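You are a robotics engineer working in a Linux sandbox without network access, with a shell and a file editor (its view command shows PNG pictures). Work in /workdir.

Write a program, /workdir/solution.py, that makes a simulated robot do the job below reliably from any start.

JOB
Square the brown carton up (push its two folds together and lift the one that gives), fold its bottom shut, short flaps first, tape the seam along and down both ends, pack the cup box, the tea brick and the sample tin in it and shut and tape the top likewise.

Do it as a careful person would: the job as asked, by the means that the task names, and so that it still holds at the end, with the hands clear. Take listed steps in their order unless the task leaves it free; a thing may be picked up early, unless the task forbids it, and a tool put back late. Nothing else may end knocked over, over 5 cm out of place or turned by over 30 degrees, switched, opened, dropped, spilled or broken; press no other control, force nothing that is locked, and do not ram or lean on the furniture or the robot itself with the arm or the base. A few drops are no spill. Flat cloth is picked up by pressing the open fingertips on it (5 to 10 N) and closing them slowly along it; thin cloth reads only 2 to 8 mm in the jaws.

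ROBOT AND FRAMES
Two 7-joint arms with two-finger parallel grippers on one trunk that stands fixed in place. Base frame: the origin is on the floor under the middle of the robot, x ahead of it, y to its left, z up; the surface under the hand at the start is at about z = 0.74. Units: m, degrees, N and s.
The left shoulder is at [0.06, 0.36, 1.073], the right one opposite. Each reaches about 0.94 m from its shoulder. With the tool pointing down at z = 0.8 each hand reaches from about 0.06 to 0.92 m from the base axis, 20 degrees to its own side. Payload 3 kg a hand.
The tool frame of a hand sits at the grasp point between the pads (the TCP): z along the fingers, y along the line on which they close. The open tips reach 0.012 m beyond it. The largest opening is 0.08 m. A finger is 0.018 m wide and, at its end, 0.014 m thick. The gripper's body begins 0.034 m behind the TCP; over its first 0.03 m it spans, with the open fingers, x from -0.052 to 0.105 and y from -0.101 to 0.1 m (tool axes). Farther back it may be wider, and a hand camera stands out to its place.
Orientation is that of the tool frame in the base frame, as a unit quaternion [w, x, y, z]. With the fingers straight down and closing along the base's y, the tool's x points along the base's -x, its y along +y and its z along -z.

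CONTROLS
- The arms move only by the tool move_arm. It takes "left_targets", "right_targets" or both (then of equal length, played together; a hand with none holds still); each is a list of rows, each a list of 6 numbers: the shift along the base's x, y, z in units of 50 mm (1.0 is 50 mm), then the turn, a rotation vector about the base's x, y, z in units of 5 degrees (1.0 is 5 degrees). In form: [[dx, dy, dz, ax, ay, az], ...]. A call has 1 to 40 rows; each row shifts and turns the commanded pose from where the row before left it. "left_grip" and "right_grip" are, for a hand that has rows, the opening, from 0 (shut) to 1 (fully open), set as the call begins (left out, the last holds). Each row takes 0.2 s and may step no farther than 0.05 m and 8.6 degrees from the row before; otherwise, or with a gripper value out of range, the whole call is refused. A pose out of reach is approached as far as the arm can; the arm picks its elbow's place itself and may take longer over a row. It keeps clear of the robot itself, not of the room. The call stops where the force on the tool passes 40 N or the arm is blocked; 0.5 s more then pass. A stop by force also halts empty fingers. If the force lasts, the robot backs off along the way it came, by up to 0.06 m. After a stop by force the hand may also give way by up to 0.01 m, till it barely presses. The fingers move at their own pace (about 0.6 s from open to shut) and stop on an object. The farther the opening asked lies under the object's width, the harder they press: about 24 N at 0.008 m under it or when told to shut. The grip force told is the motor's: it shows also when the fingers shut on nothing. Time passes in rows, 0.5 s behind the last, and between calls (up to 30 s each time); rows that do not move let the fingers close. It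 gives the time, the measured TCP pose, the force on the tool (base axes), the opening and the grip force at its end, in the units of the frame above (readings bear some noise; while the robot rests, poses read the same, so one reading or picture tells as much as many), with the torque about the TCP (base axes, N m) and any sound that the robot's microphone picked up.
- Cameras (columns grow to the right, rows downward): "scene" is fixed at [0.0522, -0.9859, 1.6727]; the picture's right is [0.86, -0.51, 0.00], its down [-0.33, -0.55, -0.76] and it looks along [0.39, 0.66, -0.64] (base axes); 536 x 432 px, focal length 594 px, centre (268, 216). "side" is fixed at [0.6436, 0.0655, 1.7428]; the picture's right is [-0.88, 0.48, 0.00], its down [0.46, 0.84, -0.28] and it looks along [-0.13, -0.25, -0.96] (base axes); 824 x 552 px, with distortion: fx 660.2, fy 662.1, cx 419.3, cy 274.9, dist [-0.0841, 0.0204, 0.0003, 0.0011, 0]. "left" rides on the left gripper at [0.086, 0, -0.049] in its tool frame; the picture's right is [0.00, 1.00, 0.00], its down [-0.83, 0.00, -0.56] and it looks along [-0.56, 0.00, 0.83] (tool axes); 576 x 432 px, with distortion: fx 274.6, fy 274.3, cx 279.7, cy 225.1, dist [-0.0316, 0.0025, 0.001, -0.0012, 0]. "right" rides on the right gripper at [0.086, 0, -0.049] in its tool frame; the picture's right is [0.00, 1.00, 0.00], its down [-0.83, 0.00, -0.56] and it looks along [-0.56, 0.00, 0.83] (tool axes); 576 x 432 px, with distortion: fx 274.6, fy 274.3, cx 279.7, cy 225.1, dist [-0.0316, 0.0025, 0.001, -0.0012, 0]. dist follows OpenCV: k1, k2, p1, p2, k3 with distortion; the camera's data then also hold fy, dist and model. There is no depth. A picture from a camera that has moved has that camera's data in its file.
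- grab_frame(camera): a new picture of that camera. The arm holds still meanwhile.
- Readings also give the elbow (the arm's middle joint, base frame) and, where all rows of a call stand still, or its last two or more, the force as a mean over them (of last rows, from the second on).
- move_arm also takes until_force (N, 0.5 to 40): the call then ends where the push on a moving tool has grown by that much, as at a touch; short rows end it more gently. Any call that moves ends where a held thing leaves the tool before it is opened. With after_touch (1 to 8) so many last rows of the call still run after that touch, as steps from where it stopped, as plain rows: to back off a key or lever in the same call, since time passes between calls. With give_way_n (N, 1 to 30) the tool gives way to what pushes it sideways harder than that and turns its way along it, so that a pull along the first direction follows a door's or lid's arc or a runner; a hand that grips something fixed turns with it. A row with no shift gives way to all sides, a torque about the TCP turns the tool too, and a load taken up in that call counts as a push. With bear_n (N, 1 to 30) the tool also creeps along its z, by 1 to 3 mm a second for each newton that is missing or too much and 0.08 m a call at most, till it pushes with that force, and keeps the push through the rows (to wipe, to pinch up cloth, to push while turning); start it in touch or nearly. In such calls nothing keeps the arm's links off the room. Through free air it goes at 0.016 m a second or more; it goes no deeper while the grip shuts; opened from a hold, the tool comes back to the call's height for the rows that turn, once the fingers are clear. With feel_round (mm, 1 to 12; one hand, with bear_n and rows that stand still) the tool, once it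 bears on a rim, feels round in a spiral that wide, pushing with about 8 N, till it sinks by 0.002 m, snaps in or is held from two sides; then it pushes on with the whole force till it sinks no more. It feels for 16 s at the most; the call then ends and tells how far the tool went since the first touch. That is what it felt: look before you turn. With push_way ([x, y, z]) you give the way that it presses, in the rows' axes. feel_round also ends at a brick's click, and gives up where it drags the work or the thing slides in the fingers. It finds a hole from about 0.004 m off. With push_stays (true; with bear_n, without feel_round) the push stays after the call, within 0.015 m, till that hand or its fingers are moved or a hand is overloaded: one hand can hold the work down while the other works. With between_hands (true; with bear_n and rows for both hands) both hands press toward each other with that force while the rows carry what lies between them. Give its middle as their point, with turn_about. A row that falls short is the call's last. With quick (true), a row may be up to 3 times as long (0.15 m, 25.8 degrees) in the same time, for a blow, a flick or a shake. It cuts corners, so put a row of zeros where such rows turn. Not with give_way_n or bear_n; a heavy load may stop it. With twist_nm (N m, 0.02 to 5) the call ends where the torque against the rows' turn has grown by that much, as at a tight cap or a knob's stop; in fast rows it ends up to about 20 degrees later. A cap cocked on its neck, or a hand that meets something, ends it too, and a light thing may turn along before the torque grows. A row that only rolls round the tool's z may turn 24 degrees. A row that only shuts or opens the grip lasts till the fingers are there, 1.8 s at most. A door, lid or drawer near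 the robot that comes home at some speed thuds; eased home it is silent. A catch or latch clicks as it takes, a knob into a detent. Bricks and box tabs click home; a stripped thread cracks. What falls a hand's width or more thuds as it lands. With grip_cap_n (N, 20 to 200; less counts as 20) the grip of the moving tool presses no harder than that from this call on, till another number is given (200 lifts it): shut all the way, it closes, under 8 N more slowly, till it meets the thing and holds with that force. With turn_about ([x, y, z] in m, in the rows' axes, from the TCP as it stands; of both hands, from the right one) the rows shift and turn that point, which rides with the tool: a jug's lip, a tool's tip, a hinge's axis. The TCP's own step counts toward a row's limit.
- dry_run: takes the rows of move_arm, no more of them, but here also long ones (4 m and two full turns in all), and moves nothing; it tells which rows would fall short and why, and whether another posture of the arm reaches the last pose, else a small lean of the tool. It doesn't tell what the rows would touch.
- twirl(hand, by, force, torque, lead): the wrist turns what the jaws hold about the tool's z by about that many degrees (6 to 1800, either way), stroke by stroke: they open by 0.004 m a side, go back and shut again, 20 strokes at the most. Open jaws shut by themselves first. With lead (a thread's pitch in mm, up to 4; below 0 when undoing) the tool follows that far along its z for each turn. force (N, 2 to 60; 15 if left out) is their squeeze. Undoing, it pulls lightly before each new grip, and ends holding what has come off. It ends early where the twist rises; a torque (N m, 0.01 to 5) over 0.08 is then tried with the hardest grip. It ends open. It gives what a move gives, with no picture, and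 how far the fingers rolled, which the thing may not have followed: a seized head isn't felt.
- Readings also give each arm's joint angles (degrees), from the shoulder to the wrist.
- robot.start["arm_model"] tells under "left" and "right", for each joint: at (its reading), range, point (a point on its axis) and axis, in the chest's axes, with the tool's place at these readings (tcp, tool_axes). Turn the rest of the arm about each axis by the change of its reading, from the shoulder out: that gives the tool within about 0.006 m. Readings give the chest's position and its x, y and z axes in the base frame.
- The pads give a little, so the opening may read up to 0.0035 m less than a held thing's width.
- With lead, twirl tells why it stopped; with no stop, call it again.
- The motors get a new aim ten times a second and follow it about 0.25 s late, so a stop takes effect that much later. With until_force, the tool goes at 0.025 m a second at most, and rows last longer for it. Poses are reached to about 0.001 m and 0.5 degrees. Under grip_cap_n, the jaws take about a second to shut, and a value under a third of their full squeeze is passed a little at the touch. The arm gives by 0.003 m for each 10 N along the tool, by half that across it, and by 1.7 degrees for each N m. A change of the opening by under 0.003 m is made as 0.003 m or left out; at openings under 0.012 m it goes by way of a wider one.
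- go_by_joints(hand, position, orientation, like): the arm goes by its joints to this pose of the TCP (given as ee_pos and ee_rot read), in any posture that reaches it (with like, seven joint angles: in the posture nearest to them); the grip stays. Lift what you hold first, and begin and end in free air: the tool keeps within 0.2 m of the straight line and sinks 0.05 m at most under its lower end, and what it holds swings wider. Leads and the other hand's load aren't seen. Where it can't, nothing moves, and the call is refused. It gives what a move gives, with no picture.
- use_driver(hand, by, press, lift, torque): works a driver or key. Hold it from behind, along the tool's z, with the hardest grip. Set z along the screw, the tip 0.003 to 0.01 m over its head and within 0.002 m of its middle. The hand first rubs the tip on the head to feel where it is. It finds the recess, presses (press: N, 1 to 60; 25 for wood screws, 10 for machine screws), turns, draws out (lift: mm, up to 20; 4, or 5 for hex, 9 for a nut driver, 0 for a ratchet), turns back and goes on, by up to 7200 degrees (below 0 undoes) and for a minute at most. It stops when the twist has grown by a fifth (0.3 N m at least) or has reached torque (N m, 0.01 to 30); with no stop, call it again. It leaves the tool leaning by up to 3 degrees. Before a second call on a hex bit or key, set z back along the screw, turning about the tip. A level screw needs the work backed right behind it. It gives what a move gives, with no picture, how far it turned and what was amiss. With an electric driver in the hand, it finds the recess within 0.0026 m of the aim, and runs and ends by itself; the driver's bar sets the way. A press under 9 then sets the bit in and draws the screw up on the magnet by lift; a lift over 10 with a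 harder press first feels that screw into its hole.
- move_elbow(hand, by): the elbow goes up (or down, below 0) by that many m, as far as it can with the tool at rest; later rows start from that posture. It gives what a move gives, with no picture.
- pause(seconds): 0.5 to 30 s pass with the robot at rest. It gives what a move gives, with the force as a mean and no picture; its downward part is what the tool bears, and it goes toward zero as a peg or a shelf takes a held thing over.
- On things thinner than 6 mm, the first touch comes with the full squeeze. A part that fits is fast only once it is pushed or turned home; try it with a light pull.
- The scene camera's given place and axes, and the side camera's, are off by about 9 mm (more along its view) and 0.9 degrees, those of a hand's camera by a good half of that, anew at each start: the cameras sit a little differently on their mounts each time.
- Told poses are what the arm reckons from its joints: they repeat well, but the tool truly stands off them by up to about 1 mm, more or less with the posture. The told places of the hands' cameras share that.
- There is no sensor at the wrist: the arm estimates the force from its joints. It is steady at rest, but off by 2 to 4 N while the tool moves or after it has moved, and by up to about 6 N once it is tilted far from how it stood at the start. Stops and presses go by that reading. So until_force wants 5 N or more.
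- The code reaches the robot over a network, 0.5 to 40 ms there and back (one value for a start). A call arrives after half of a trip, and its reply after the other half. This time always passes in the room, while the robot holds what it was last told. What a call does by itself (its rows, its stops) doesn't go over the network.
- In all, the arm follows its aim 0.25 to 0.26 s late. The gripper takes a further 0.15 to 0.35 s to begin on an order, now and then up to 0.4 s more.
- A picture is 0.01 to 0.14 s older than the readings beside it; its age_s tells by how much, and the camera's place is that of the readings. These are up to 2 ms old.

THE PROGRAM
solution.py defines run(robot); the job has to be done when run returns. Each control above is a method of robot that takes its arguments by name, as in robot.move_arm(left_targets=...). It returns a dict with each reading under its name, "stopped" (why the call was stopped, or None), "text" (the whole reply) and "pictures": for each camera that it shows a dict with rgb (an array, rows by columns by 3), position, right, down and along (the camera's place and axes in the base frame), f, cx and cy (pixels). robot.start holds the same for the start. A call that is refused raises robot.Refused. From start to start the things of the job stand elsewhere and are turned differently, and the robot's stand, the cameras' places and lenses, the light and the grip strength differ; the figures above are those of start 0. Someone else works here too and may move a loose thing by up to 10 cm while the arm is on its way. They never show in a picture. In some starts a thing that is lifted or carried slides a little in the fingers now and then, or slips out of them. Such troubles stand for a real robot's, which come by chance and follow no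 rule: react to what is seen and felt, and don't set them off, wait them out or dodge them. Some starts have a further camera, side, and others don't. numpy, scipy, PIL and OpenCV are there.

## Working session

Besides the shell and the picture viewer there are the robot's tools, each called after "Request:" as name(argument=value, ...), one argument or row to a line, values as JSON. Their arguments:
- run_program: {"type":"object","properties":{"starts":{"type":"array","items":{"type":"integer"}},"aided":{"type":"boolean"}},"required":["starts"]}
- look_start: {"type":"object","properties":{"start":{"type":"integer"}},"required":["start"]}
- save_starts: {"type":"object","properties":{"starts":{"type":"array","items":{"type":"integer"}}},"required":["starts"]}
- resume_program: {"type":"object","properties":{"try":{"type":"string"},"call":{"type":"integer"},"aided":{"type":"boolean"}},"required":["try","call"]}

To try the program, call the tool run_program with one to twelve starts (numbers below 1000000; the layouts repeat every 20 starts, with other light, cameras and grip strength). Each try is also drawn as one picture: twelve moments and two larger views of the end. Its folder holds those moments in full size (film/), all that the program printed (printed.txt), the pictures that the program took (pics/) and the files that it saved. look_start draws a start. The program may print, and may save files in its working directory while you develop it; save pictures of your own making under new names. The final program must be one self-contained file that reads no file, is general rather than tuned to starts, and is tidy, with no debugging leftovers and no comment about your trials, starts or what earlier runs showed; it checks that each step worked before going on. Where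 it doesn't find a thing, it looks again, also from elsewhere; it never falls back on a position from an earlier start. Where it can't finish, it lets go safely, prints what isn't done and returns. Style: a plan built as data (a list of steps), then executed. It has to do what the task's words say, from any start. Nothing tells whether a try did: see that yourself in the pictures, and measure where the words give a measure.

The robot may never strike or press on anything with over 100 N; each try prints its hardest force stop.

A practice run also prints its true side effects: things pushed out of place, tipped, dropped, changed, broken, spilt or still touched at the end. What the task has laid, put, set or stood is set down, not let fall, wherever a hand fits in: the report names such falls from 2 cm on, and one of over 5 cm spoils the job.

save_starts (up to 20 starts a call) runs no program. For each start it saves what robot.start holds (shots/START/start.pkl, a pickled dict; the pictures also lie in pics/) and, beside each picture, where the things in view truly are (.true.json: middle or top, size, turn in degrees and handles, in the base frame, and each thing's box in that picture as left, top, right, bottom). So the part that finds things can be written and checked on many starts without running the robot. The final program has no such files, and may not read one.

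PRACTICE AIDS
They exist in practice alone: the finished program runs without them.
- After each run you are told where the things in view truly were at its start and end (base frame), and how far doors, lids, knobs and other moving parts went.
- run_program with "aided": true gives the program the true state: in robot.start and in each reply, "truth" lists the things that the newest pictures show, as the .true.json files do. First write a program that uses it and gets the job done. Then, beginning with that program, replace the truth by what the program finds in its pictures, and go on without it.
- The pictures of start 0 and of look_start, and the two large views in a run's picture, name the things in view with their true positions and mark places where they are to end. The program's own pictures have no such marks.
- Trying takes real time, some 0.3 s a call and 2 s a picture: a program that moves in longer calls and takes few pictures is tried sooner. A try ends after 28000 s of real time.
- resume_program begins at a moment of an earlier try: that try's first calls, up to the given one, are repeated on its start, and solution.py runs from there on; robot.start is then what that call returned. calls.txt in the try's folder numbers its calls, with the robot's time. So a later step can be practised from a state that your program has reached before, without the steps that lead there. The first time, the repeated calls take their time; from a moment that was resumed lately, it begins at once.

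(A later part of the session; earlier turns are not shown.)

Request:
run_program(
  starts=[31,32,33,34,35,36,37,38,39],
  aided=true,
)

```text
start 31: the program ran to its end; ended at 34 s after 38 calls; force stops 0; side effects: none; picture: runs/046_start31/film.png
truly, at the start (base frame, m): brown carton middle [0.501, -0.207, 0.742], turned -127.0 degrees; cup box middle [0.354, 0.072, 0.762], turned 87.0 degrees; brown carton inside top [0.461, -0.177, 0.813], turned -127.0 degrees; tea brick middle [0.503, -0.024, 0.753], turned 109.0 degrees; sample tin middle [0.626, -0.018, 0.762], turned 88.0 degrees; small caddy middle [0.473, 0.215, 0.765], turned 90.0 degrees; celadon strainer middle [0.555, 0.245, 0.752], turned 90.0 degrees; caddy stopper middle [0.473, 0.29, 0.751], turned 90.0 degrees; brown carton back top flap middle [0.489, -0.374, 0.751], turned to 0.0 degrees (shut 90.0, open 0.0); bamboo scoop middle [0.623, 0.29, 0.747], turned -90.0 degrees; brown carton right top flap middle [0.468, -0.395, 0.744], turned to -0.0 degrees (shut 90.0, open 0.0); celadon pitcher middle [0.555, 0.34, 0.766], turned -90.0 degrees; leaflet middle [0.804, 0.18, 0.873], turned -90.0 degrees; celadon cup middle [0.395, 0.27, 0.755], turned 90.0 degrees; brown carton back wall middle [0.416, -0.319, 0.751], turned to 178.0 degrees (shut 90.0, open 0.0); leaflet middle [0.762, -0.331, 0.873], turned -88.0 degrees
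truly, at the end (base frame, m): brown carton middle [0.501, -0.207, 0.742], turned -127.0 degrees; cup box middle [0.354, 0.072, 0.762], turned 87.0 degrees; brown carton inside top [0.461, -0.177, 0.813], turned -127.0 degrees; tea brick middle [0.503, -0.024, 0.753], turned 109.0 degrees; sample tin middle [0.626, -0.018, 0.762], turned 88.0 degrees; brown carton back wall middle [0.416, -0.319, 0.751], turned to 178.0 degrees (shut 90.0, open 0.0); brown carton left wall middle [0.519, -0.183, 0.748], turned to 2.0 degrees (shut 90.0, open 0.0); brown carton right wall middle [0.398, -0.343, 0.744], turned to 2.0 degrees (shut 90.0, open 0.0); brown carton back top flap middle [0.489, -0.374, 0.751], turned to 0.0 degrees (shut 90.0, open 0.0); brown carton back bottom flap middle [0.344, -0.263, 0.751], turned to 0.0 degrees (shut 90.0, open 0.0); brown carton front top flap middle [0.574, -0.262, 0.742], turned to 0.0 degrees (shut 90.0, open 0.0); brown carton front bottom flap middle [0.428, -0.152, 0.742], turned to 0.0 degrees (shut 90.0, open 0.0); brown carton left top flap middle [0.589, -0.236, 0.748], turned to 0.0 degrees (shut 90.0, open 0.0); brown carton left bottom flap middle [0.449, -0.13, 0.748], turned to 0.0 degrees (shut 90.0, open 0.0); brown carton right top flap middle [0.468, -0.395, 0.744], turned to -0.0 degrees (shut 90.0, open 0.0); brown carton right bottom flap middle [0.329, -0.29, 0.744], turned to -0.0 degrees (shut 90.0, open 0.0)
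truly, parts that move: brown carton back top flap turns from 90 (shut) to 0 (open) degrees: 0 at the start, 0 to 0 on the way, 0 at the end; brown carton right top flap turns from 90 (shut) to 0 (open) degrees: -0 at the start, -0 to -0 on the way, -0 at the end; brown carton back wall turns from 90 (shut) to 0 (open) degrees: 178 at the start, 178 to 178 on the way, 178 at the end; brown carton right wall turns from 90 (shut) to 0 (open) degrees: 2 at the start, 2 to 2 on the way, 2 at the end; brown carton back bottom flap turns from 90 (shut) to 0 (open) degrees: 0 at the start, 0 to 0 on the way, 0 at the end; brown carton front bottom flap turns from 90 (shut) to 0 (open) degrees: 0 at the start, 0 to 0 on the way, 0 at the end; brown carton right bottom flap turns from 90 (shut) to 0 (open) degrees: -0 at the start, -0 to -0 on the way, -0 at the end; brown carton left bottom flap turns from 90 (shut) to 0 (open) degrees: 0 at the start, 0 to 0 on the way, 0 at the end

start 32: the program ran to its end; ended at 34 s after 38 calls; force stops 0; side effects: none; picture: runs/046_start32/film.png
truly, at the start (base frame, m): brown carton middle [0.48, -0.124, 0.742], turned 12.0 degrees; cup box middle [0.399, 0.123, 0.762], turned 76.0 degrees; brown carton inside top [0.49, -0.173, 0.813], turned 12.0 degrees; tea brick middle [0.494, 0.163, 0.753], turned -94.0 degrees; sample tin middle [0.687, 0.106, 0.762], turned -46.0 degrees; red tape gun middle [0.536, -0.42, 0.769], turned 24.0 degrees; leaflet middle [0.84, -0.182, 0.873], turned -91.0 degrees; brown carton back bottom flap middle [0.635, -0.185, 0.751], turned to 0.0 degrees (shut 90.0, open 0.0); small caddy middle [0.523, 0.365, 0.765], turned 90.0 degrees; brown carton front bottom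 flap middle [0.498, -0.213, 0.742], turned to 0.0 degrees (shut 90.0, open 0.0); brown carton left bottom flap middle [0.468, -0.216, 0.748], turned to 0.0 degrees (shut 90.0, open 0.0); celadon strainer middle [0.605, 0.395, 0.752], turned 90.0 degrees; brown carton back wall middle [0.616, -0.095, 0.751], turned to 178.0 degrees (shut 90.0, open 0.0); brown carton back top flap middle [0.598, -0.006, 0.751], turned to 0.0 degrees (shut 90.0, open 0.0); leaflet middle [0.854, 0.33, 0.873], turned -90.0 degrees; caddy stopper middle [0.523, 0.44, 0.751], turned 90.0 degrees
truly, at the end (base frame, m): brown carton middle [0.48, -0.124, 0.742], turned 12.0 degrees; cup box middle [0.399, 0.123, 0.762], turned 76.0 degrees; brown carton inside top [0.49, -0.173, 0.813], turned 12.0 degrees; tea brick middle [0.494, 0.163, 0.753], turned -94.0 degrees; sample tin middle [0.687, 0.106, 0.762], turned -46.0 degrees; brown carton back wall middle [0.616, -0.095, 0.751], turned to 178.0 degrees (shut 90.0, open 0.0); brown carton left wall middle [0.45, -0.13, 0.748], turned to 2.0 degrees (shut 90.0, open 0.0); brown carton back top flap middle [0.598, -0.006, 0.751], turned to 0.0 degrees (shut 90.0, open 0.0); brown carton back bottom flap middle [0.635, -0.185, 0.751], turned to 0.0 degrees (shut 90.0, open 0.0); brown carton front top flap middle [0.461, -0.035, 0.742], turned to 0.0 degrees (shut 90.0, open 0.0); brown carton front bottom flap middle [0.498, -0.213, 0.742], turned to 0.0 degrees (shut 90.0, open 0.0); brown carton left top flap middle [0.432, -0.045, 0.748], turned to 0.0 degrees (shut 90.0, open 0.0); brown carton left bottom flap middle [0.468, -0.216, 0.748], turned to 0.0 degrees (shut 90.0, open 0.0); brown carton right top flap middle [0.628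, -0.003, 0.744], turned to -0.0 degrees (shut 90.0, open 0.0); leaflet middle [0.84, -0.182, 0.873], turned -91.0 degrees; red tape gun middle [0.536, -0.42, 0.769], turned 24.0 degrees
truly, parts that move: brown carton back bottom flap turns from 90 (shut) to 0 (open) degrees: 0 at the start, 0 to 0 on the way, 0 at the end; brown carton front bottom flap turns from 90 (shut) to 0 (open) degrees: 0 at the start, 0 to 0 on the way, 0 at the end; brown carton left bottom flap turns from 90 (shut) to 0 (open) degrees: 0 at the start, 0 to 0 on the way, 0 at the end; brown carton back wall turns from 90 (shut) to 0 (open) degrees: 178 at the start, 178 to 178 on the way, 178 at the end; brown carton back top flap turns from 90 (shut) to 0 (open) degrees: 0 at the start, 0 to 0 on the way, 0 at the end; brown carton left wall turns from 90 (shut) to 0 (open) degrees: 2 at the start, 2 to 2 on the way, 2 at the end; brown carton left top flap turns from 90 (shut) to 0 (open) degrees: 0 at the start, 0 to 0 on the way, 0 at the end; brown carton front top flap turns from 90 (shut) to 0 (open) degrees: 0 at the start, 0 to 0 on the way, 0 at the end

start 33: the program crashed; ended at 31 s after 29 calls; force stops 0; side effects: none; picture: runs/046_start33/film.png
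truly, at the start (base frame, m): brown carton middle [0.484, -0.242, 0.742], turned -135.0 degrees; cup box middle [0.355, 0.09, 0.762], turned 20.0 degrees; brown carton inside top [0.449, -0.207, 0.813], turned -135.0 degrees; tea brick middle [0.525, -0.01, 0.753], turned 78.0 degrees; sample tin middle [0.53, 0.101, 0.762], turned 121.0 degrees; brown carton left top flap middle [0.567, -0.283, 0.748], turned to 0.0 degrees (shut 90.0, open 0.0); brown carton front top flap middle [0.549, -0.307, 0.742], turned to 0.0 degrees (shut 90.0, open 0.0); brown carton back top flap middle [0.45, -0.406, 0.751], turned to 0.0 degrees (shut 90.0, open 0.0); brown carton left wall middle [0.505, -0.221, 0.748], turned to 2.0 degrees (shut 90.0, open 0.0); brown carton right top flap middle [0.426, -0.424, 0.744], turned to -0.0 degrees (shut 90.0, open 0.0); leaflet middle [0.793, -0.426, 0.873], turned -97.0 degrees; brown carton back wall middle [0.385, -0.341, 0.751], turned to 178.0 degrees (shut 90.0, open 0.0); small caddy middle [0.473, 0.215, 0.765], turned 90.0 degrees; brown carton right wall middle [0.364, -0.363, 0.744], turned to 2.0 degrees (shut 90.0, open 0.0); brown carton left bottom flap middle [0.444, -0.159, 0.748], turned to 0.0 degrees (shut 90.0, open 0.0); brown carton front bottom flap middle [0.419, -0.178, 0.742], turned to 0.0 degrees (shut 90.0, open 0.0)
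truly, at the end (base frame, m): brown carton middle [0.484, -0.242, 0.742], turned -135.0 degrees; cup box middle [0.355, 0.09, 0.762], turned 20.0 degrees; brown carton inside top [0.449, -0.207, 0.813], turned -135.0 degrees; tea brick middle [0.525, -0.01, 0.753], turned 78.0 degrees; sample tin middle [0.53, 0.101, 0.762], turned 121.0 degrees; brown carton back top flap middle [0.45, -0.406, 0.751], turned to 0.0 degrees (shut 90.0, open 0.0); celadon cup middle [0.395, 0.35, 0.755], turned 90.0 degrees; celadon pitcher middle [0.555, 0.34, 0.766], turned -90.0 degrees; brown carton right top flap middle [0.426, -0.424, 0.744], turned to -0.0 degrees (shut 90.0, open 0.0); brown carton back wall middle [0.385, -0.341, 0.751], turned to 178.0 degrees (shut 90.0, open 0.0); caddy stopper middle [0.473, 0.29, 0.751], turned 90.0 degrees; brown carton right wall middle [0.364, -0.363, 0.744], turned to 2.0 degrees (shut 90.0, open 0.0); celadon cup middle [0.395, 0.27, 0.755], turned 90.0 degrees; celadon cup middle [0.32, 0.31, 0.755], turned 90.0 degrees; brown carton front top flap middle [0.549, -0.307, 0.742], turned to 0.0 degrees (shut 90.0, open 0.0); small caddy middle [0.473, 0.215, 0.765], turned 90.0 degrees
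truly, parts that move: brown carton left top flap turns from 90 (shut) to 0 (open) degrees: 0 at the start, 0 to 0 on the way, 0 at the end; brown carton front top flap turns from 90 (shut) to 0 (open) degrees: 0 at the start, 0 to 0 on the way, 0 at the end; brown carton back top flap turns from 90 (shut) to 0 (open) degrees: 0 at the start, 0 to 0 on the way, 0 at the end; brown carton left wall turns from 90 (shut) to 0 (open) degrees: 2 at the start, 2 to 2 on the way, 2 at the end; brown carton right top flap turns from 90 (shut) to 0 (open) degrees: -0 at the start, -0 to -0 on the way, -0 at the end; brown carton back wall turns from 90 (shut) to 0 (open) degrees: 178 at the start, 178 to 178 on the way, 178 at the end; brown carton right wall turns from 90 (shut) to 0 (open) degrees: 2 at the start, 2 to 2 on the way, 2 at the end; brown carton left bottom flap turns from 90 (shut) to 0 (open) degrees: 0 at the start, 0 to 0 on the way, 0 at the end
Traceback (most recent call last):
  File "solution.py", line 308, in run
    g=b.truth['red tape gun']; Rg=Rz(g['yaw']); p=A(*g['centre'])-Rg@A(0.0455,0.0165,0)
      ~~~~~~~^^^^^^^^^^^^^^^^
KeyError: 'red tape gun'

start 34: the program ran to its end; ended at 36 s after 38 calls; force stops 0; side effects: none; picture: runs/046_start34/film.png
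truly, at the start (base frame, m): brown carton middle [0.601, -0.07, 0.742], turned -146.0 degrees; cup box middle [0.435, 0.171, 0.762], turned -105.0 degrees; brown carton inside top [0.573, -0.029, 0.813], turned -146.0 degrees; tea brick middle [0.55, 0.175, 0.753], turned -93.0 degrees; sample tin middle [0.643, 0.28, 0.762], turned 3.0 degrees; small caddy middle [0.573, 0.365, 0.765], turned 90.0 degrees; celadon strainer middle [0.655, 0.395, 0.752], turned 90.0 degrees; caddy stopper middle [0.573, 0.44, 0.751], turned 90.0 degrees; celadon cup middle [0.495, 0.42, 0.755], turned 90.0 degrees; celadon pitcher middle [0.655, 0.49, 0.766], turned -90.0 degrees; bamboo scoop middle [0.723, 0.44, 0.747], turned -90.0 degrees; clay lid rest middle [0.42, 0.375, 0.753], turned 90.0 degrees; leaflet middle [0.904, 0.33, 0.873], turned -90.0 degrees; celadon cup middle [0.495, 0.5, 0.755], turned 90.0 degrees; brown carton back top flap middle [0.535, -0.224, 0.751], turned to 0.0 degrees (shut 90.0, open 0.0); brown carton back wall middle [0.485, -0.148, 0.751], turned to 178.0 degrees (shut 90.0, open 0.0)
truly, at the end (base frame, m): cup box middle [0.435, 0.171, 0.762], turned -105.0 degrees; brown carton inside top [0.573, -0.029, 0.813], turned -146.0 degrees; tea brick middle [0.55, 0.175, 0.753], turned -93.0 degrees; sample tin middle [0.643, 0.28, 0.762], turned 3.0 degrees; brown carton back wall middle [0.485, -0.148, 0.751], turned to 178.0 degrees (shut 90.0, open 0.0); brown carton left wall middle [0.626, -0.054, 0.748], turned to 2.0 degrees (shut 90.0, open 0.0); brown carton right wall middle [0.459, -0.165, 0.744], turned to 2.0 degrees (shut 90.0, open 0.0); brown carton back top flap middle [0.535, -0.224, 0.751], turned to 0.0 degrees (shut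 90.0, open 0.0); brown carton back bottom flap middle [0.434, -0.072, 0.751], turned to 0.0 degrees (shut 90.0, open 0.0); brown carton front top flap middle [0.652, -0.146, 0.742], turned to 0.0 degrees (shut 90.0, open 0.0); brown carton front bottom flap middle [0.55, 0.006, 0.742], turned to 0.0 degrees (shut 90.0, open 0.0); brown carton left top flap middle [0.675, -0.126, 0.748], turned to 0.0 degrees (shut 90.0, open 0.0); brown carton left bottom flap middle [0.577, 0.019, 0.748], turned to 0.0 degrees (shut 90.0, open 0.0); brown carton right top flap middle [0.508, -0.238, 0.744], turned to -0.0 degrees (shut 90.0, open 0.0); brown carton right bottom flap middle [0.411, -0.092, 0.744], turned to -0.0 degrees (shut 90.0, open 0.0); red tape gun middle [0.601, -0.411, 0.769], turned 10.0 degrees
truly, parts that move: brown carton back top flap turns from 90 (shut) to 0 (open) degrees: 0 at the start, 0 to 0 on the way, 0 at the end; brown carton back wall turns from 90 (shut) to 0 (open) degrees: 178 at the start, 178 to 178 on the way, 178 at the end; brown carton right wall turns from 90 (shut) to 0 (open) degrees: 2 at the start, 2 to 2 on the way, 2 at the end; brown carton right top flap turns from 90 (shut) to 0 (open) degrees: -0 at the start, -0 to -0 on the way, -0 at the end; brown carton right bottom flap turns from 90 (shut) to 0 (open) degrees: -0 at the start, -0 to -0 on the way, -0 at the end; brown carton back bottom flap turns from 90 (shut) to 0 (open) degrees: 0 at the start, 0 to 0 on the way, 0 at the end; brown carton front bottom flap turns from 90 (shut) to 0 (open) degrees: 0 at the start, 0 to 0 on the way, 0 at the end; brown carton left bottom flap turns from 90 (shut) to 0 (open) degrees: 0 at the start, 0 to 0 on the way, 0 at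 the end

start 35: the program ran to its end; ended at 36 s after 38 calls; force stops 0; side effects: none; picture: runs/046_start35/film.png
truly, at the start (base frame, m): brown carton middle [0.5, 0.001, 0.742], turned -93.0 degrees; cup box middle [0.567, 0.316, 0.762], turned -6.0 degrees; brown carton inside top [0.451, 0.004, 0.813], turned -93.0 degrees; tea brick middle [0.655, 0.188, 0.753], turned 141.0 degrees; sample tin middle [0.442, 0.283, 0.762], turned 162.0 degrees; brown carton back wall middle [0.492, -0.138, 0.751], turned to 178.0 degrees (shut 90.0, open 0.0); brown carton back top flap middle [0.584, -0.144, 0.751], turned to 0.0 degrees (shut 90.0, open 0.0); brown carton back bottom flap middle [0.401, -0.133, 0.751], turned to 0.0 degrees (shut 90.0, open 0.0); brown carton left wall middle [0.502, 0.031, 0.748], turned to 2.0 degrees (shut 90.0, open 0.0); brown carton front top flap middle [0.592, -0.004, 0.742], turned to 0.0 degrees (shut 90.0, open 0.0); brown carton front bottom flap middle [0.409, 0.007, 0.742], turned to 0.0 degrees (shut 90.0, open 0.0); brown carton left top flap middle [0.589, 0.026, 0.748], turned to 0.0 degrees (shut 90.0, open 0.0); brown carton left bottom flap middle [0.415, 0.037, 0.748], turned to 0.0 degrees (shut 90.0, open 0.0); red tape gun middle [0.572, -0.359, 0.769], turned -1.0 degrees; small caddy middle [0.523, 0.415, 0.765], turned 90.0 degrees; celadon cup middle [0.445, 0.47, 0.755], turned 90.0 degrees
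truly, at the end (base frame, m): brown carton middle [0.5, 0.001, 0.742], turned -93.0 degrees; cup box middle [0.567, 0.316, 0.762], turned -6.0 degrees; brown carton inside top [0.451, 0.004, 0.813], turned -93.0 degrees; tea brick middle [0.655, 0.188, 0.753], turned 141.0 degrees; sample tin middle [0.442, 0.283, 0.762], turned 162.0 degrees; brown carton back wall middle [0.492, -0.138, 0.751], turned to 178.0 degrees (shut 90.0, open 0.0); brown carton left wall middle [0.502, 0.031, 0.748], turned to 2.0 degrees (shut 90.0, open 0.0); brown carton back bottom flap middle [0.401, -0.133, 0.751], turned to 0.0 degrees (shut 90.0, open 0.0); brown carton back top flap middle [0.584, -0.144, 0.751], turned to 0.0 degrees (shut 90.0, open 0.0); brown carton front bottom flap middle [0.409, 0.007, 0.742], turned to 0.0 degrees (shut 90.0, open 0.0); brown carton front top flap middle [0.592, -0.004, 0.742], turned to 0.0 degrees (shut 90.0, open 0.0); brown carton left bottom flap middle [0.415, 0.037, 0.748], turned to 0.0 degrees (shut 90.0, open 0.0); brown carton left top flap middle [0.589, 0.026, 0.748], turned to 0.0 degrees (shut 90.0, open 0.0); red tape gun middle [0.572, -0.359, 0.769], turned -1.0 degrees; leaflet middle [0.858, -0.058, 0.873], turned -89.0 degrees; small caddy middle [0.523, 0.415, 0.765], turned 90.0 degrees
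truly, parts that move: brown carton back wall turns from 90 (shut) to 0 (open) degrees: 178 at the start, 178 to 178 on the way, 178 at the end; brown carton back top flap turns from 90 (shut) to 0 (open) degrees: 0 at the start, 0 to 0 on the way, 0 at the end; brown carton back bottom flap turns from 90 (shut) to 0 (open) degrees: 0 at the start, 0 to 0 on the way, 0 at the end; brown carton left wall turns from 90 (shut) to 0 (open) degrees: 2 at the start, 2 to 2 on the way, 2 at the end; brown carton front top flap turns from 90 (shut) to 0 (open) degrees: 0 at the start, 0 to 0 on the way, 0 at the end; brown carton front bottom flap turns from 90 (shut) to 0 (open) degrees: 0 at the start, 0 to 0 on the way, 0 at the end; brown carton left top flap turns from 90 (shut) to 0 (open) degrees: 0 at the start, 0 to 0 on the way, 0 at the end; brown carton left bottom flap turns from 90 (shut) to 0 (open) degrees: 0 at the start, 0 to 0 on the way, 0 at the end

start 36: the program ran to its end; ended at 38 s after 38 calls; force stops 0; side effects: none; picture: runs/046_start36/film.png
truly, at the start (base frame, m): brown carton middle [0.52, -0.174, 0.742], turned -98.0 degrees; cup box middle [0.353, 0.086, 0.762], turned -70.0 degrees; brown carton inside top [0.471, -0.167, 0.813], turned -98.0 degrees; tea brick middle [0.613, 0.021, 0.753], turned 73.0 degrees; sample tin middle [0.452, 0.018, 0.762], turned 172.0 degrees; leaflet middle [0.769, -0.379, 0.873], turned -95.0 degrees; brown carton back top flap middle [0.592, -0.324, 0.751], turned to 0.0 degrees (shut 90.0, open 0.0); brown carton right top flap middle [0.584, -0.354, 0.744], turned to -0.0 degrees (shut 90.0, open 0.0); brown carton back wall middle [0.501, -0.312, 0.751], turned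 to 178.0 degrees (shut 90.0, open 0.0); brown carton right wall middle [0.497, -0.342, 0.744], turned to 2.0 degrees (shut 90.0, open 0.0); leaflet middle [0.804, 0.23, 0.873], turned -90.0 degrees; red tape gun middle [0.45, -0.528, 0.769], turned 14.0 degrees; celadon strainer middle [0.555, 0.295, 0.752], turned 90.0 degrees; small caddy middle [0.473, 0.265, 0.765], turned 90.0 degrees; brown carton right bottom flap middle [0.411, -0.33, 0.744], turned to -0.0 degrees (shut 90.0, open 0.0); brown carton back bottom flap middle [0.411, -0.3, 0.751], turned to 0.0 degrees (shut 90.0, open 0.0)
truly, at the end (base frame, m): brown carton middle [0.52, -0.174, 0.742], turned -98.0 degrees; cup box middle [0.353, 0.086, 0.762], turned -70.0 degrees; brown carton inside top [0.471, -0.167, 0.813], turned -98.0 degrees; tea brick middle [0.613, 0.021, 0.753], turned 73.0 degrees; sample tin middle [0.452, 0.018, 0.762], turned 172.0 degrees; brown carton back wall middle [0.501, -0.312, 0.751], turned to 178.0 degrees (shut 90.0, open 0.0); brown carton left wall middle [0.524, -0.144, 0.748], turned to 2.0 degrees (shut 90.0, open 0.0); brown carton right wall middle [0.497, -0.342, 0.744], turned to 2.0 degrees (shut 90.0, open 0.0); brown carton back bottom flap middle [0.411, -0.3, 0.751], turned to 0.0 degrees (shut 90.0, open 0.0); brown carton back top flap middle [0.592, -0.324, 0.751], turned to 0.0 degrees (shut 90.0, open 0.0); brown carton front bottom flap middle [0.43, -0.161, 0.742], turned to 0.0 degrees (shut 90.0, open 0.0); brown carton front top flap middle [0.611, -0.186, 0.742], turned to 0.0 degrees (shut 90.0, open 0.0); brown carton left bottom flap middle [0.437, -0.132, 0.748], turned to 0.0 degrees (shut 90.0, open 0.0); brown carton right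 bottom flap middle [0.411, -0.33, 0.744], turned to -0.0 degrees (shut 90.0, open 0.0); brown carton left top flap middle [0.611, -0.155, 0.748], turned to 0.0 degrees (shut 90.0, open 0.0); brown carton right top flap middle [0.584, -0.354, 0.744], turned to -0.0 degrees (shut 90.0, open 0.0)
truly, parts that move: brown carton back top flap turns from 90 (shut) to 0 (open) degrees: 0 at the start, 0 to 0 on the way, 0 at the end; brown carton right top flap turns from 90 (shut) to 0 (open) degrees: -0 at the start, -0 to -0 on the way, -0 at the end; brown carton back wall turns from 90 (shut) to 0 (open) degrees: 178 at the start, 178 to 178 on the way, 178 at the end; brown carton right wall turns from 90 (shut) to 0 (open) degrees: 2 at the start, 2 to 2 on the way, 2 at the end; brown carton right bottom flap turns from 90 (shut) to 0 (open) degrees: -0 at the start, -0 to -0 on the way, -0 at the end; brown carton back bottom flap turns from 90 (shut) to 0 (open) degrees: 0 at the start, 0 to 0 on the way, 0 at the end; brown carton front bottom flap turns from 90 (shut) to 0 (open) degrees: 0 at the start, 0 to 0 on the way, 0 at the end; brown carton left bottom flap turns from 90 (shut) to 0 (open) degrees: 0 at the start, 0 to 0 on the way, 0 at the end

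start 37: the program ran to its end; ended at 39 s after 38 calls; force stops 0; side effects: none; picture: runs/046_start37/film.png
truly, at the start (base frame, m): brown carton middle [0.519, -0.177, 0.742], turned -64.0 degrees; cup box middle [0.431, 0.084, 0.762], turned 130.0 degrees; brown carton inside top [0.475, -0.198, 0.813], turned -64.0 degrees; tea brick middle [0.554, 0.016, 0.753], turned -135.0 degrees; sample tin middle [0.579, 0.175, 0.762], turned 173.0 degrees; brown carton back wall middle [0.581, -0.302, 0.751], turned to 178.0 degrees (shut 90.0, open 0.0); brown carton back bottom flap middle [0.499, -0.342, 0.751], turned to 0.0 degrees (shut 90.0, open 0.0); brown carton back top flap middle [0.663, -0.262, 0.751], turned to 0.0 degrees (shut 90.0, open 0.0); leaflet middle [0.854, 0.23, 0.873], turned -90.0 degrees; brown carton right bottom flap middle [0.516, -0.368, 0.744], turned to -0.0 degrees (shut 90.0, open 0.0); celadon strainer middle [0.605, 0.295, 0.752], turned 90.0 degrees; brown carton left wall middle [0.506, -0.15, 0.748], turned to 2.0 degrees (shut 90.0, open 0.0); brown carton front bottom flap middle [0.437, -0.217, 0.742], turned to 0.0 degrees (shut 90.0, open 0.0); brown carton front top flap middle [0.601, -0.136, 0.742], turned to 0.0 degrees (shut 90.0, open 0.0); small caddy middle [0.523, 0.265, 0.765], turned 90.0 degrees; bamboo scoop middle [0.673, 0.34, 0.747], turned -90.0 degrees
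truly, at the end (base frame, m): brown carton middle [0.519, -0.177, 0.742], turned -64.0 degrees; cup box middle [0.431, 0.084, 0.762], turned 130.0 degrees; brown carton inside top [0.475, -0.198, 0.813], turned -64.0 degrees; tea brick middle [0.554, 0.016, 0.753], turned -135.0 degrees; sample tin middle [0.579, 0.175, 0.762], turned 173.0 degrees; brown carton back wall middle [0.581, -0.302, 0.751], turned to 178.0 degrees (shut 90.0, open 0.0); brown carton left wall middle [0.506, -0.15, 0.748], turned to 2.0 degrees (shut 90.0, open 0.0); brown carton back bottom flap middle [0.499, -0.342, 0.751], turned to 0.0 degrees (shut 90.0, open 0.0); brown carton back top flap middle [0.663, -0.262, 0.751], turned to 0.0 degrees (shut 90.0, open 0.0); brown carton front bottom flap middle [0.437, -0.217, 0.742], turned to 0.0 degrees (shut 90.0, open 0.0); brown carton front top flap middle [0.601, -0.136, 0.742], turned to 0.0 degrees (shut 90.0, open 0.0); brown carton left bottom flap middle [0.427, -0.188, 0.748], turned to 0.0 degrees (shut 90.0, open 0.0); brown carton left top flap middle [0.584, -0.111, 0.748], turned to 0.0 degrees (shut 90.0, open 0.0); brown carton right bottom flap middle [0.516, -0.368, 0.744], turned to -0.0 degrees (shut 90.0, open 0.0); red tape gun middle [0.525, -0.506, 0.769], turned 3.0 degrees; leaflet middle [0.846, -0.219, 0.873], turned -87.0 degrees
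truly, parts that move: brown carton back wall turns from 90 (shut) to 0 (open) degrees: 178 at the start, 178 to 178 on the way, 178 at the end; brown carton back bottom flap turns from 90 (shut) to 0 (open) degrees: 0 at the start, 0 to 0 on the way, 0 at the end; brown carton back top flap turns from 90 (shut) to 0 (open) degrees: 0 at the start, 0 to 0 on the way, 0 at the end; brown carton right bottom flap turns from 90 (shut) to 0 (open) degrees: -0 at the start, -0 to -0 on the way, -0 at the end; brown carton left wall turns from 90 (shut) to 0 (open) degrees: 2 at the start, 2 to 2 on the way, 2 at the end; brown carton front bottom flap turns from 90 (shut) to 0 (open) degrees: 0 at the start, 0 to 0 on the way, 0 at the end; brown carton front top flap turns from 90 (shut) to 0 (open) degrees: 0 at the start, 0 to 0 on the way, 0 at the end; brown carton left bottom flap turns from 90 (shut) to 0 (open) degrees: 0 at the start, 0 to 0 on the way, 0 at the end
  like [ 15.  -1.  -1. 134.  -0.  47. -31.] got [  0.  -1.  13. 134.   0.  47. -31.]

start 38: the program ran to its end; ended at 38 s after 38 calls; force stops 0; side effects: none; picture: runs/046_start38/film.png
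truly, at the start (base frame, m): brown carton middle [0.468, -0.164, 0.742], turned -106.0 degrees; cup box middle [0.339, 0.02, 0.762], turned -39.0 degrees; brown carton inside top [0.42, -0.151, 0.813], turned -106.0 degrees; tea brick middle [0.48, 0.138, 0.753], turned 42.0 degrees; sample tin middle [0.621, 0.142, 0.762], turned 28.0 degrees; leaflet middle [0.804, 0.23, 0.873], turned -90.0 degrees; leaflet middle [0.728, -0.226, 0.873], turned -96.0 degrees; brown carton back top flap middle [0.518, -0.324, 0.751], turned to 0.0 degrees (shut 90.0, open 0.0); celadon strainer middle [0.555, 0.295, 0.752], turned 90.0 degrees; brown carton right top flap middle [0.506, -0.351, 0.744], turned to -0.0 degrees (shut 90.0, open 0.0); bamboo scoop middle [0.623, 0.34, 0.747], turned -90.0 degrees; small caddy middle [0.473, 0.265, 0.765], turned 90.0 degrees; red tape gun middle [0.493, -0.546, 0.769], turned 6.0 degrees; celadon pitcher middle [0.555, 0.39, 0.766], turned -90.0 degrees; brown carton back wall middle [0.43, -0.299, 0.751], turned to 178.0 degrees (shut 90.0, open 0.0); brown carton right wall middle [0.422, -0.328, 0.744], turned to 2.0 degrees (shut 90.0, open 0.0)
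truly, at the end (base frame, m): cup box middle [0.339, 0.02, 0.762], turned -39.0 degrees; brown carton inside top [0.42, -0.151, 0.813], turned -106.0 degrees; tea brick middle [0.48, 0.138, 0.753], turned 42.0 degrees; sample tin middle [0.621, 0.142, 0.762], turned 28.0 degrees; brown carton back wall middle [0.43, -0.299, 0.751], turned to 178.0 degrees (shut 90.0, open 0.0); brown carton left wall middle [0.476, -0.135, 0.748], turned to 2.0 degrees (shut 90.0, open 0.0); brown carton right wall middle [0.422, -0.328, 0.744], turned to 2.0 degrees (shut 90.0, open 0.0); brown carton back bottom flap middle [0.342, -0.274, 0.751], turned to 0.0 degrees (shut 90.0, open 0.0); brown carton back top flap middle [0.518, -0.324, 0.751], turned to 0.0 degrees (shut 90.0, open 0.0); brown carton front bottom flap middle [0.38, -0.139, 0.742], turned to 0.0 degrees (shut 90.0, open 0.0); brown carton front top flap middle [0.556, -0.189, 0.742], turned to 0.0 degrees (shut 90.0, open 0.0); brown carton left bottom flap middle [0.392, -0.111, 0.748], turned to 0.0 degrees (shut 90.0, open 0.0); brown carton left top flap middle [0.56, -0.159, 0.748], turned to 0.0 degrees (shut 90.0, open 0.0); brown carton right bottom flap middle [0.338, -0.304, 0.744], turned to -0.0 degrees (shut 90.0, open 0.0); brown carton right top flap middle [0.506, -0.351, 0.744], turned to -0.0 degrees (shut 90.0, open 0.0); leaflet middle [0.728, -0.226, 0.873], turned -96.0 degrees
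truly, parts that move: brown carton back top flap turns from 90 (shut) to 0 (open) degrees: 0 at the start, 0 to 0 on the way, 0 at the end; brown carton right top flap turns from 90 (shut) to 0 (open) degrees: -0 at the start, -0 to -0 on the way, -0 at the end; brown carton back wall turns from 90 (shut) to 0 (open) degrees: 178 at the start, 178 to 178 on the way, 178 at the end; brown carton right wall turns from 90 (shut) to 0 (open) degrees: 2 at the start, 2 to 2 on the way, 2 at the end; brown carton back bottom flap turns from 90 (shut) to 0 (open) degrees: 0 at the start, 0 to 0 on the way, 0 at the end; brown carton right bottom flap turns from 90 (shut) to 0 (open) degrees: -0 at the start, -0 to -0 on the way, -0 at the end; brown carton front bottom flap turns from 90 (shut) to 0 (open) degrees: 0 at the start, 0 to 0 on the way, 0 at the end; brown carton left bottom flap turns from 90 (shut) to 0 (open) degrees: 0 at the start, 0 to 0 on the way, 0 at the end

start 39: the program ran to its end; ended at 36 s after 38 calls; force stops 0; side effects: none; picture: runs/046_start39/film.png
truly, at the start (base frame, m): brown carton middle [0.523, -0.062, 0.742], turned -117.0 degrees; cup box middle [0.414, 0.185, 0.762], turned 170.0 degrees; brown carton inside top [0.478, -0.039, 0.813], turned -117.0 degrees; tea brick middle [0.332, 0.087, 0.753], turned -7.0 degrees; sample tin middle [0.326, -0.005, 0.762], turned -34.0 degrees; small caddy middle [0.473, 0.365, 0.765], turned 90.0 degrees; brown carton back top flap middle [0.541, -0.228, 0.751], turned to 0.0 degrees (shut 90.0, open 0.0); brown carton back wall middle [0.459, -0.186, 0.751], turned to 178.0 degrees (shut 90.0, open 0.0); brown carton right wall middle [0.445, -0.213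, 0.744], turned to 2.0 degrees (shut 90.0, open 0.0); celadon strainer middle [0.555, 0.395, 0.752], turned 90.0 degrees; red tape gun middle [0.458, -0.409, 0.769], turned -5.0 degrees; brown carton back bottom flap middle [0.378, -0.145, 0.751], turned to 0.0 degrees (shut 90.0, open 0.0); caddy stopper middle [0.473, 0.44, 0.751], turned 90.0 degrees; celadon cup middle [0.395, 0.42, 0.755], turned 90.0 degrees; brown carton right bottom flap middle [0.368, -0.173, 0.744], turned to -0.0 degrees (shut 90.0, open 0.0); brown carton front top flap middle [0.604, -0.103, 0.742], turned to 0.0 degrees (shut 90.0, open 0.0)
truly, at the end (base frame, m): brown carton middle [0.523, -0.062, 0.742], turned -117.0 degrees; cup box middle [0.414, 0.185, 0.762], turned 170.0 degrees; brown carton inside top [0.478, -0.039, 0.813], turned -117.0 degrees; tea brick middle [0.332, 0.087, 0.753], turned -7.0 degrees; sample tin middle [0.326, -0.005, 0.762], turned -34.0 degrees; brown carton back wall middle [0.459, -0.186, 0.751], turned to 178.0 degrees (shut 90.0, open 0.0); brown carton left wall middle [0.536, -0.035, 0.748], turned to 2.0 degrees (shut 90.0, open 0.0); brown carton right wall middle [0.445, -0.213, 0.744], turned to 2.0 degrees (shut 90.0, open 0.0); brown carton back top flap middle [0.541, -0.228, 0.751], turned to 0.0 degrees (shut 90.0, open 0.0); brown carton back bottom flap middle [0.378, -0.145, 0.751], turned to 0.0 degrees (shut 90.0, open 0.0); brown carton front top flap middle [0.604, -0.103, 0.742], turned to 0.0 degrees (shut 90.0, open 0.0); brown carton front bottom flap middle [0.441, -0.02, 0.742], turned to 0.0 degrees (shut 90.0, open 0.0); brown carton left top flap middle [0.614, -0.074, 0.748], turned to 0.0 degrees (shut 90.0, open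 0.0); brown carton left bottom flap middle [0.458, 0.005, 0.748], turned to 0.0 degrees (shut 90.0, open 0.0); brown carton right bottom flap middle [0.368, -0.173, 0.744], turned to -0.0 degrees (shut 90.0, open 0.0); red tape gun middle [0.458, -0.409, 0.769], turned -5.0 degrees
truly, parts that move: brown carton back top flap turns from 90 (shut) to 0 (open) degrees: 0 at the start, 0 to 0 on the way, 0 at the end; brown carton back wall turns from 90 (shut) to 0 (open) degrees: 178 at the start, 178 to 178 on the way, 178 at the end; brown carton right wall turns from 90 (shut) to 0 (open) degrees: 2 at the start, 2 to 2 on the way, 2 at the end; brown carton back bottom flap turns from 90 (shut) to 0 (open) degrees: 0 at the start, 0 to 0 on the way, 0 at the end; brown carton right bottom flap turns from 90 (shut) to 0 (open) degrees: -0 at the start, -0 to -0 on the way, -0 at the end; brown carton front top flap turns from 90 (shut) to 0 (open) degrees: 0 at the start, 0 to 0 on the way, 0 at the end; brown carton right top flap turns from 90 (shut) to 0 (open) degrees: -0 at the start, -0 to -0 on the way, -0 at the end; brown carton left bottom flap turns from 90 (shut) to 0 (open) degrees: 0 at the start, 0 to 0 on the way, 0 at the end
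```

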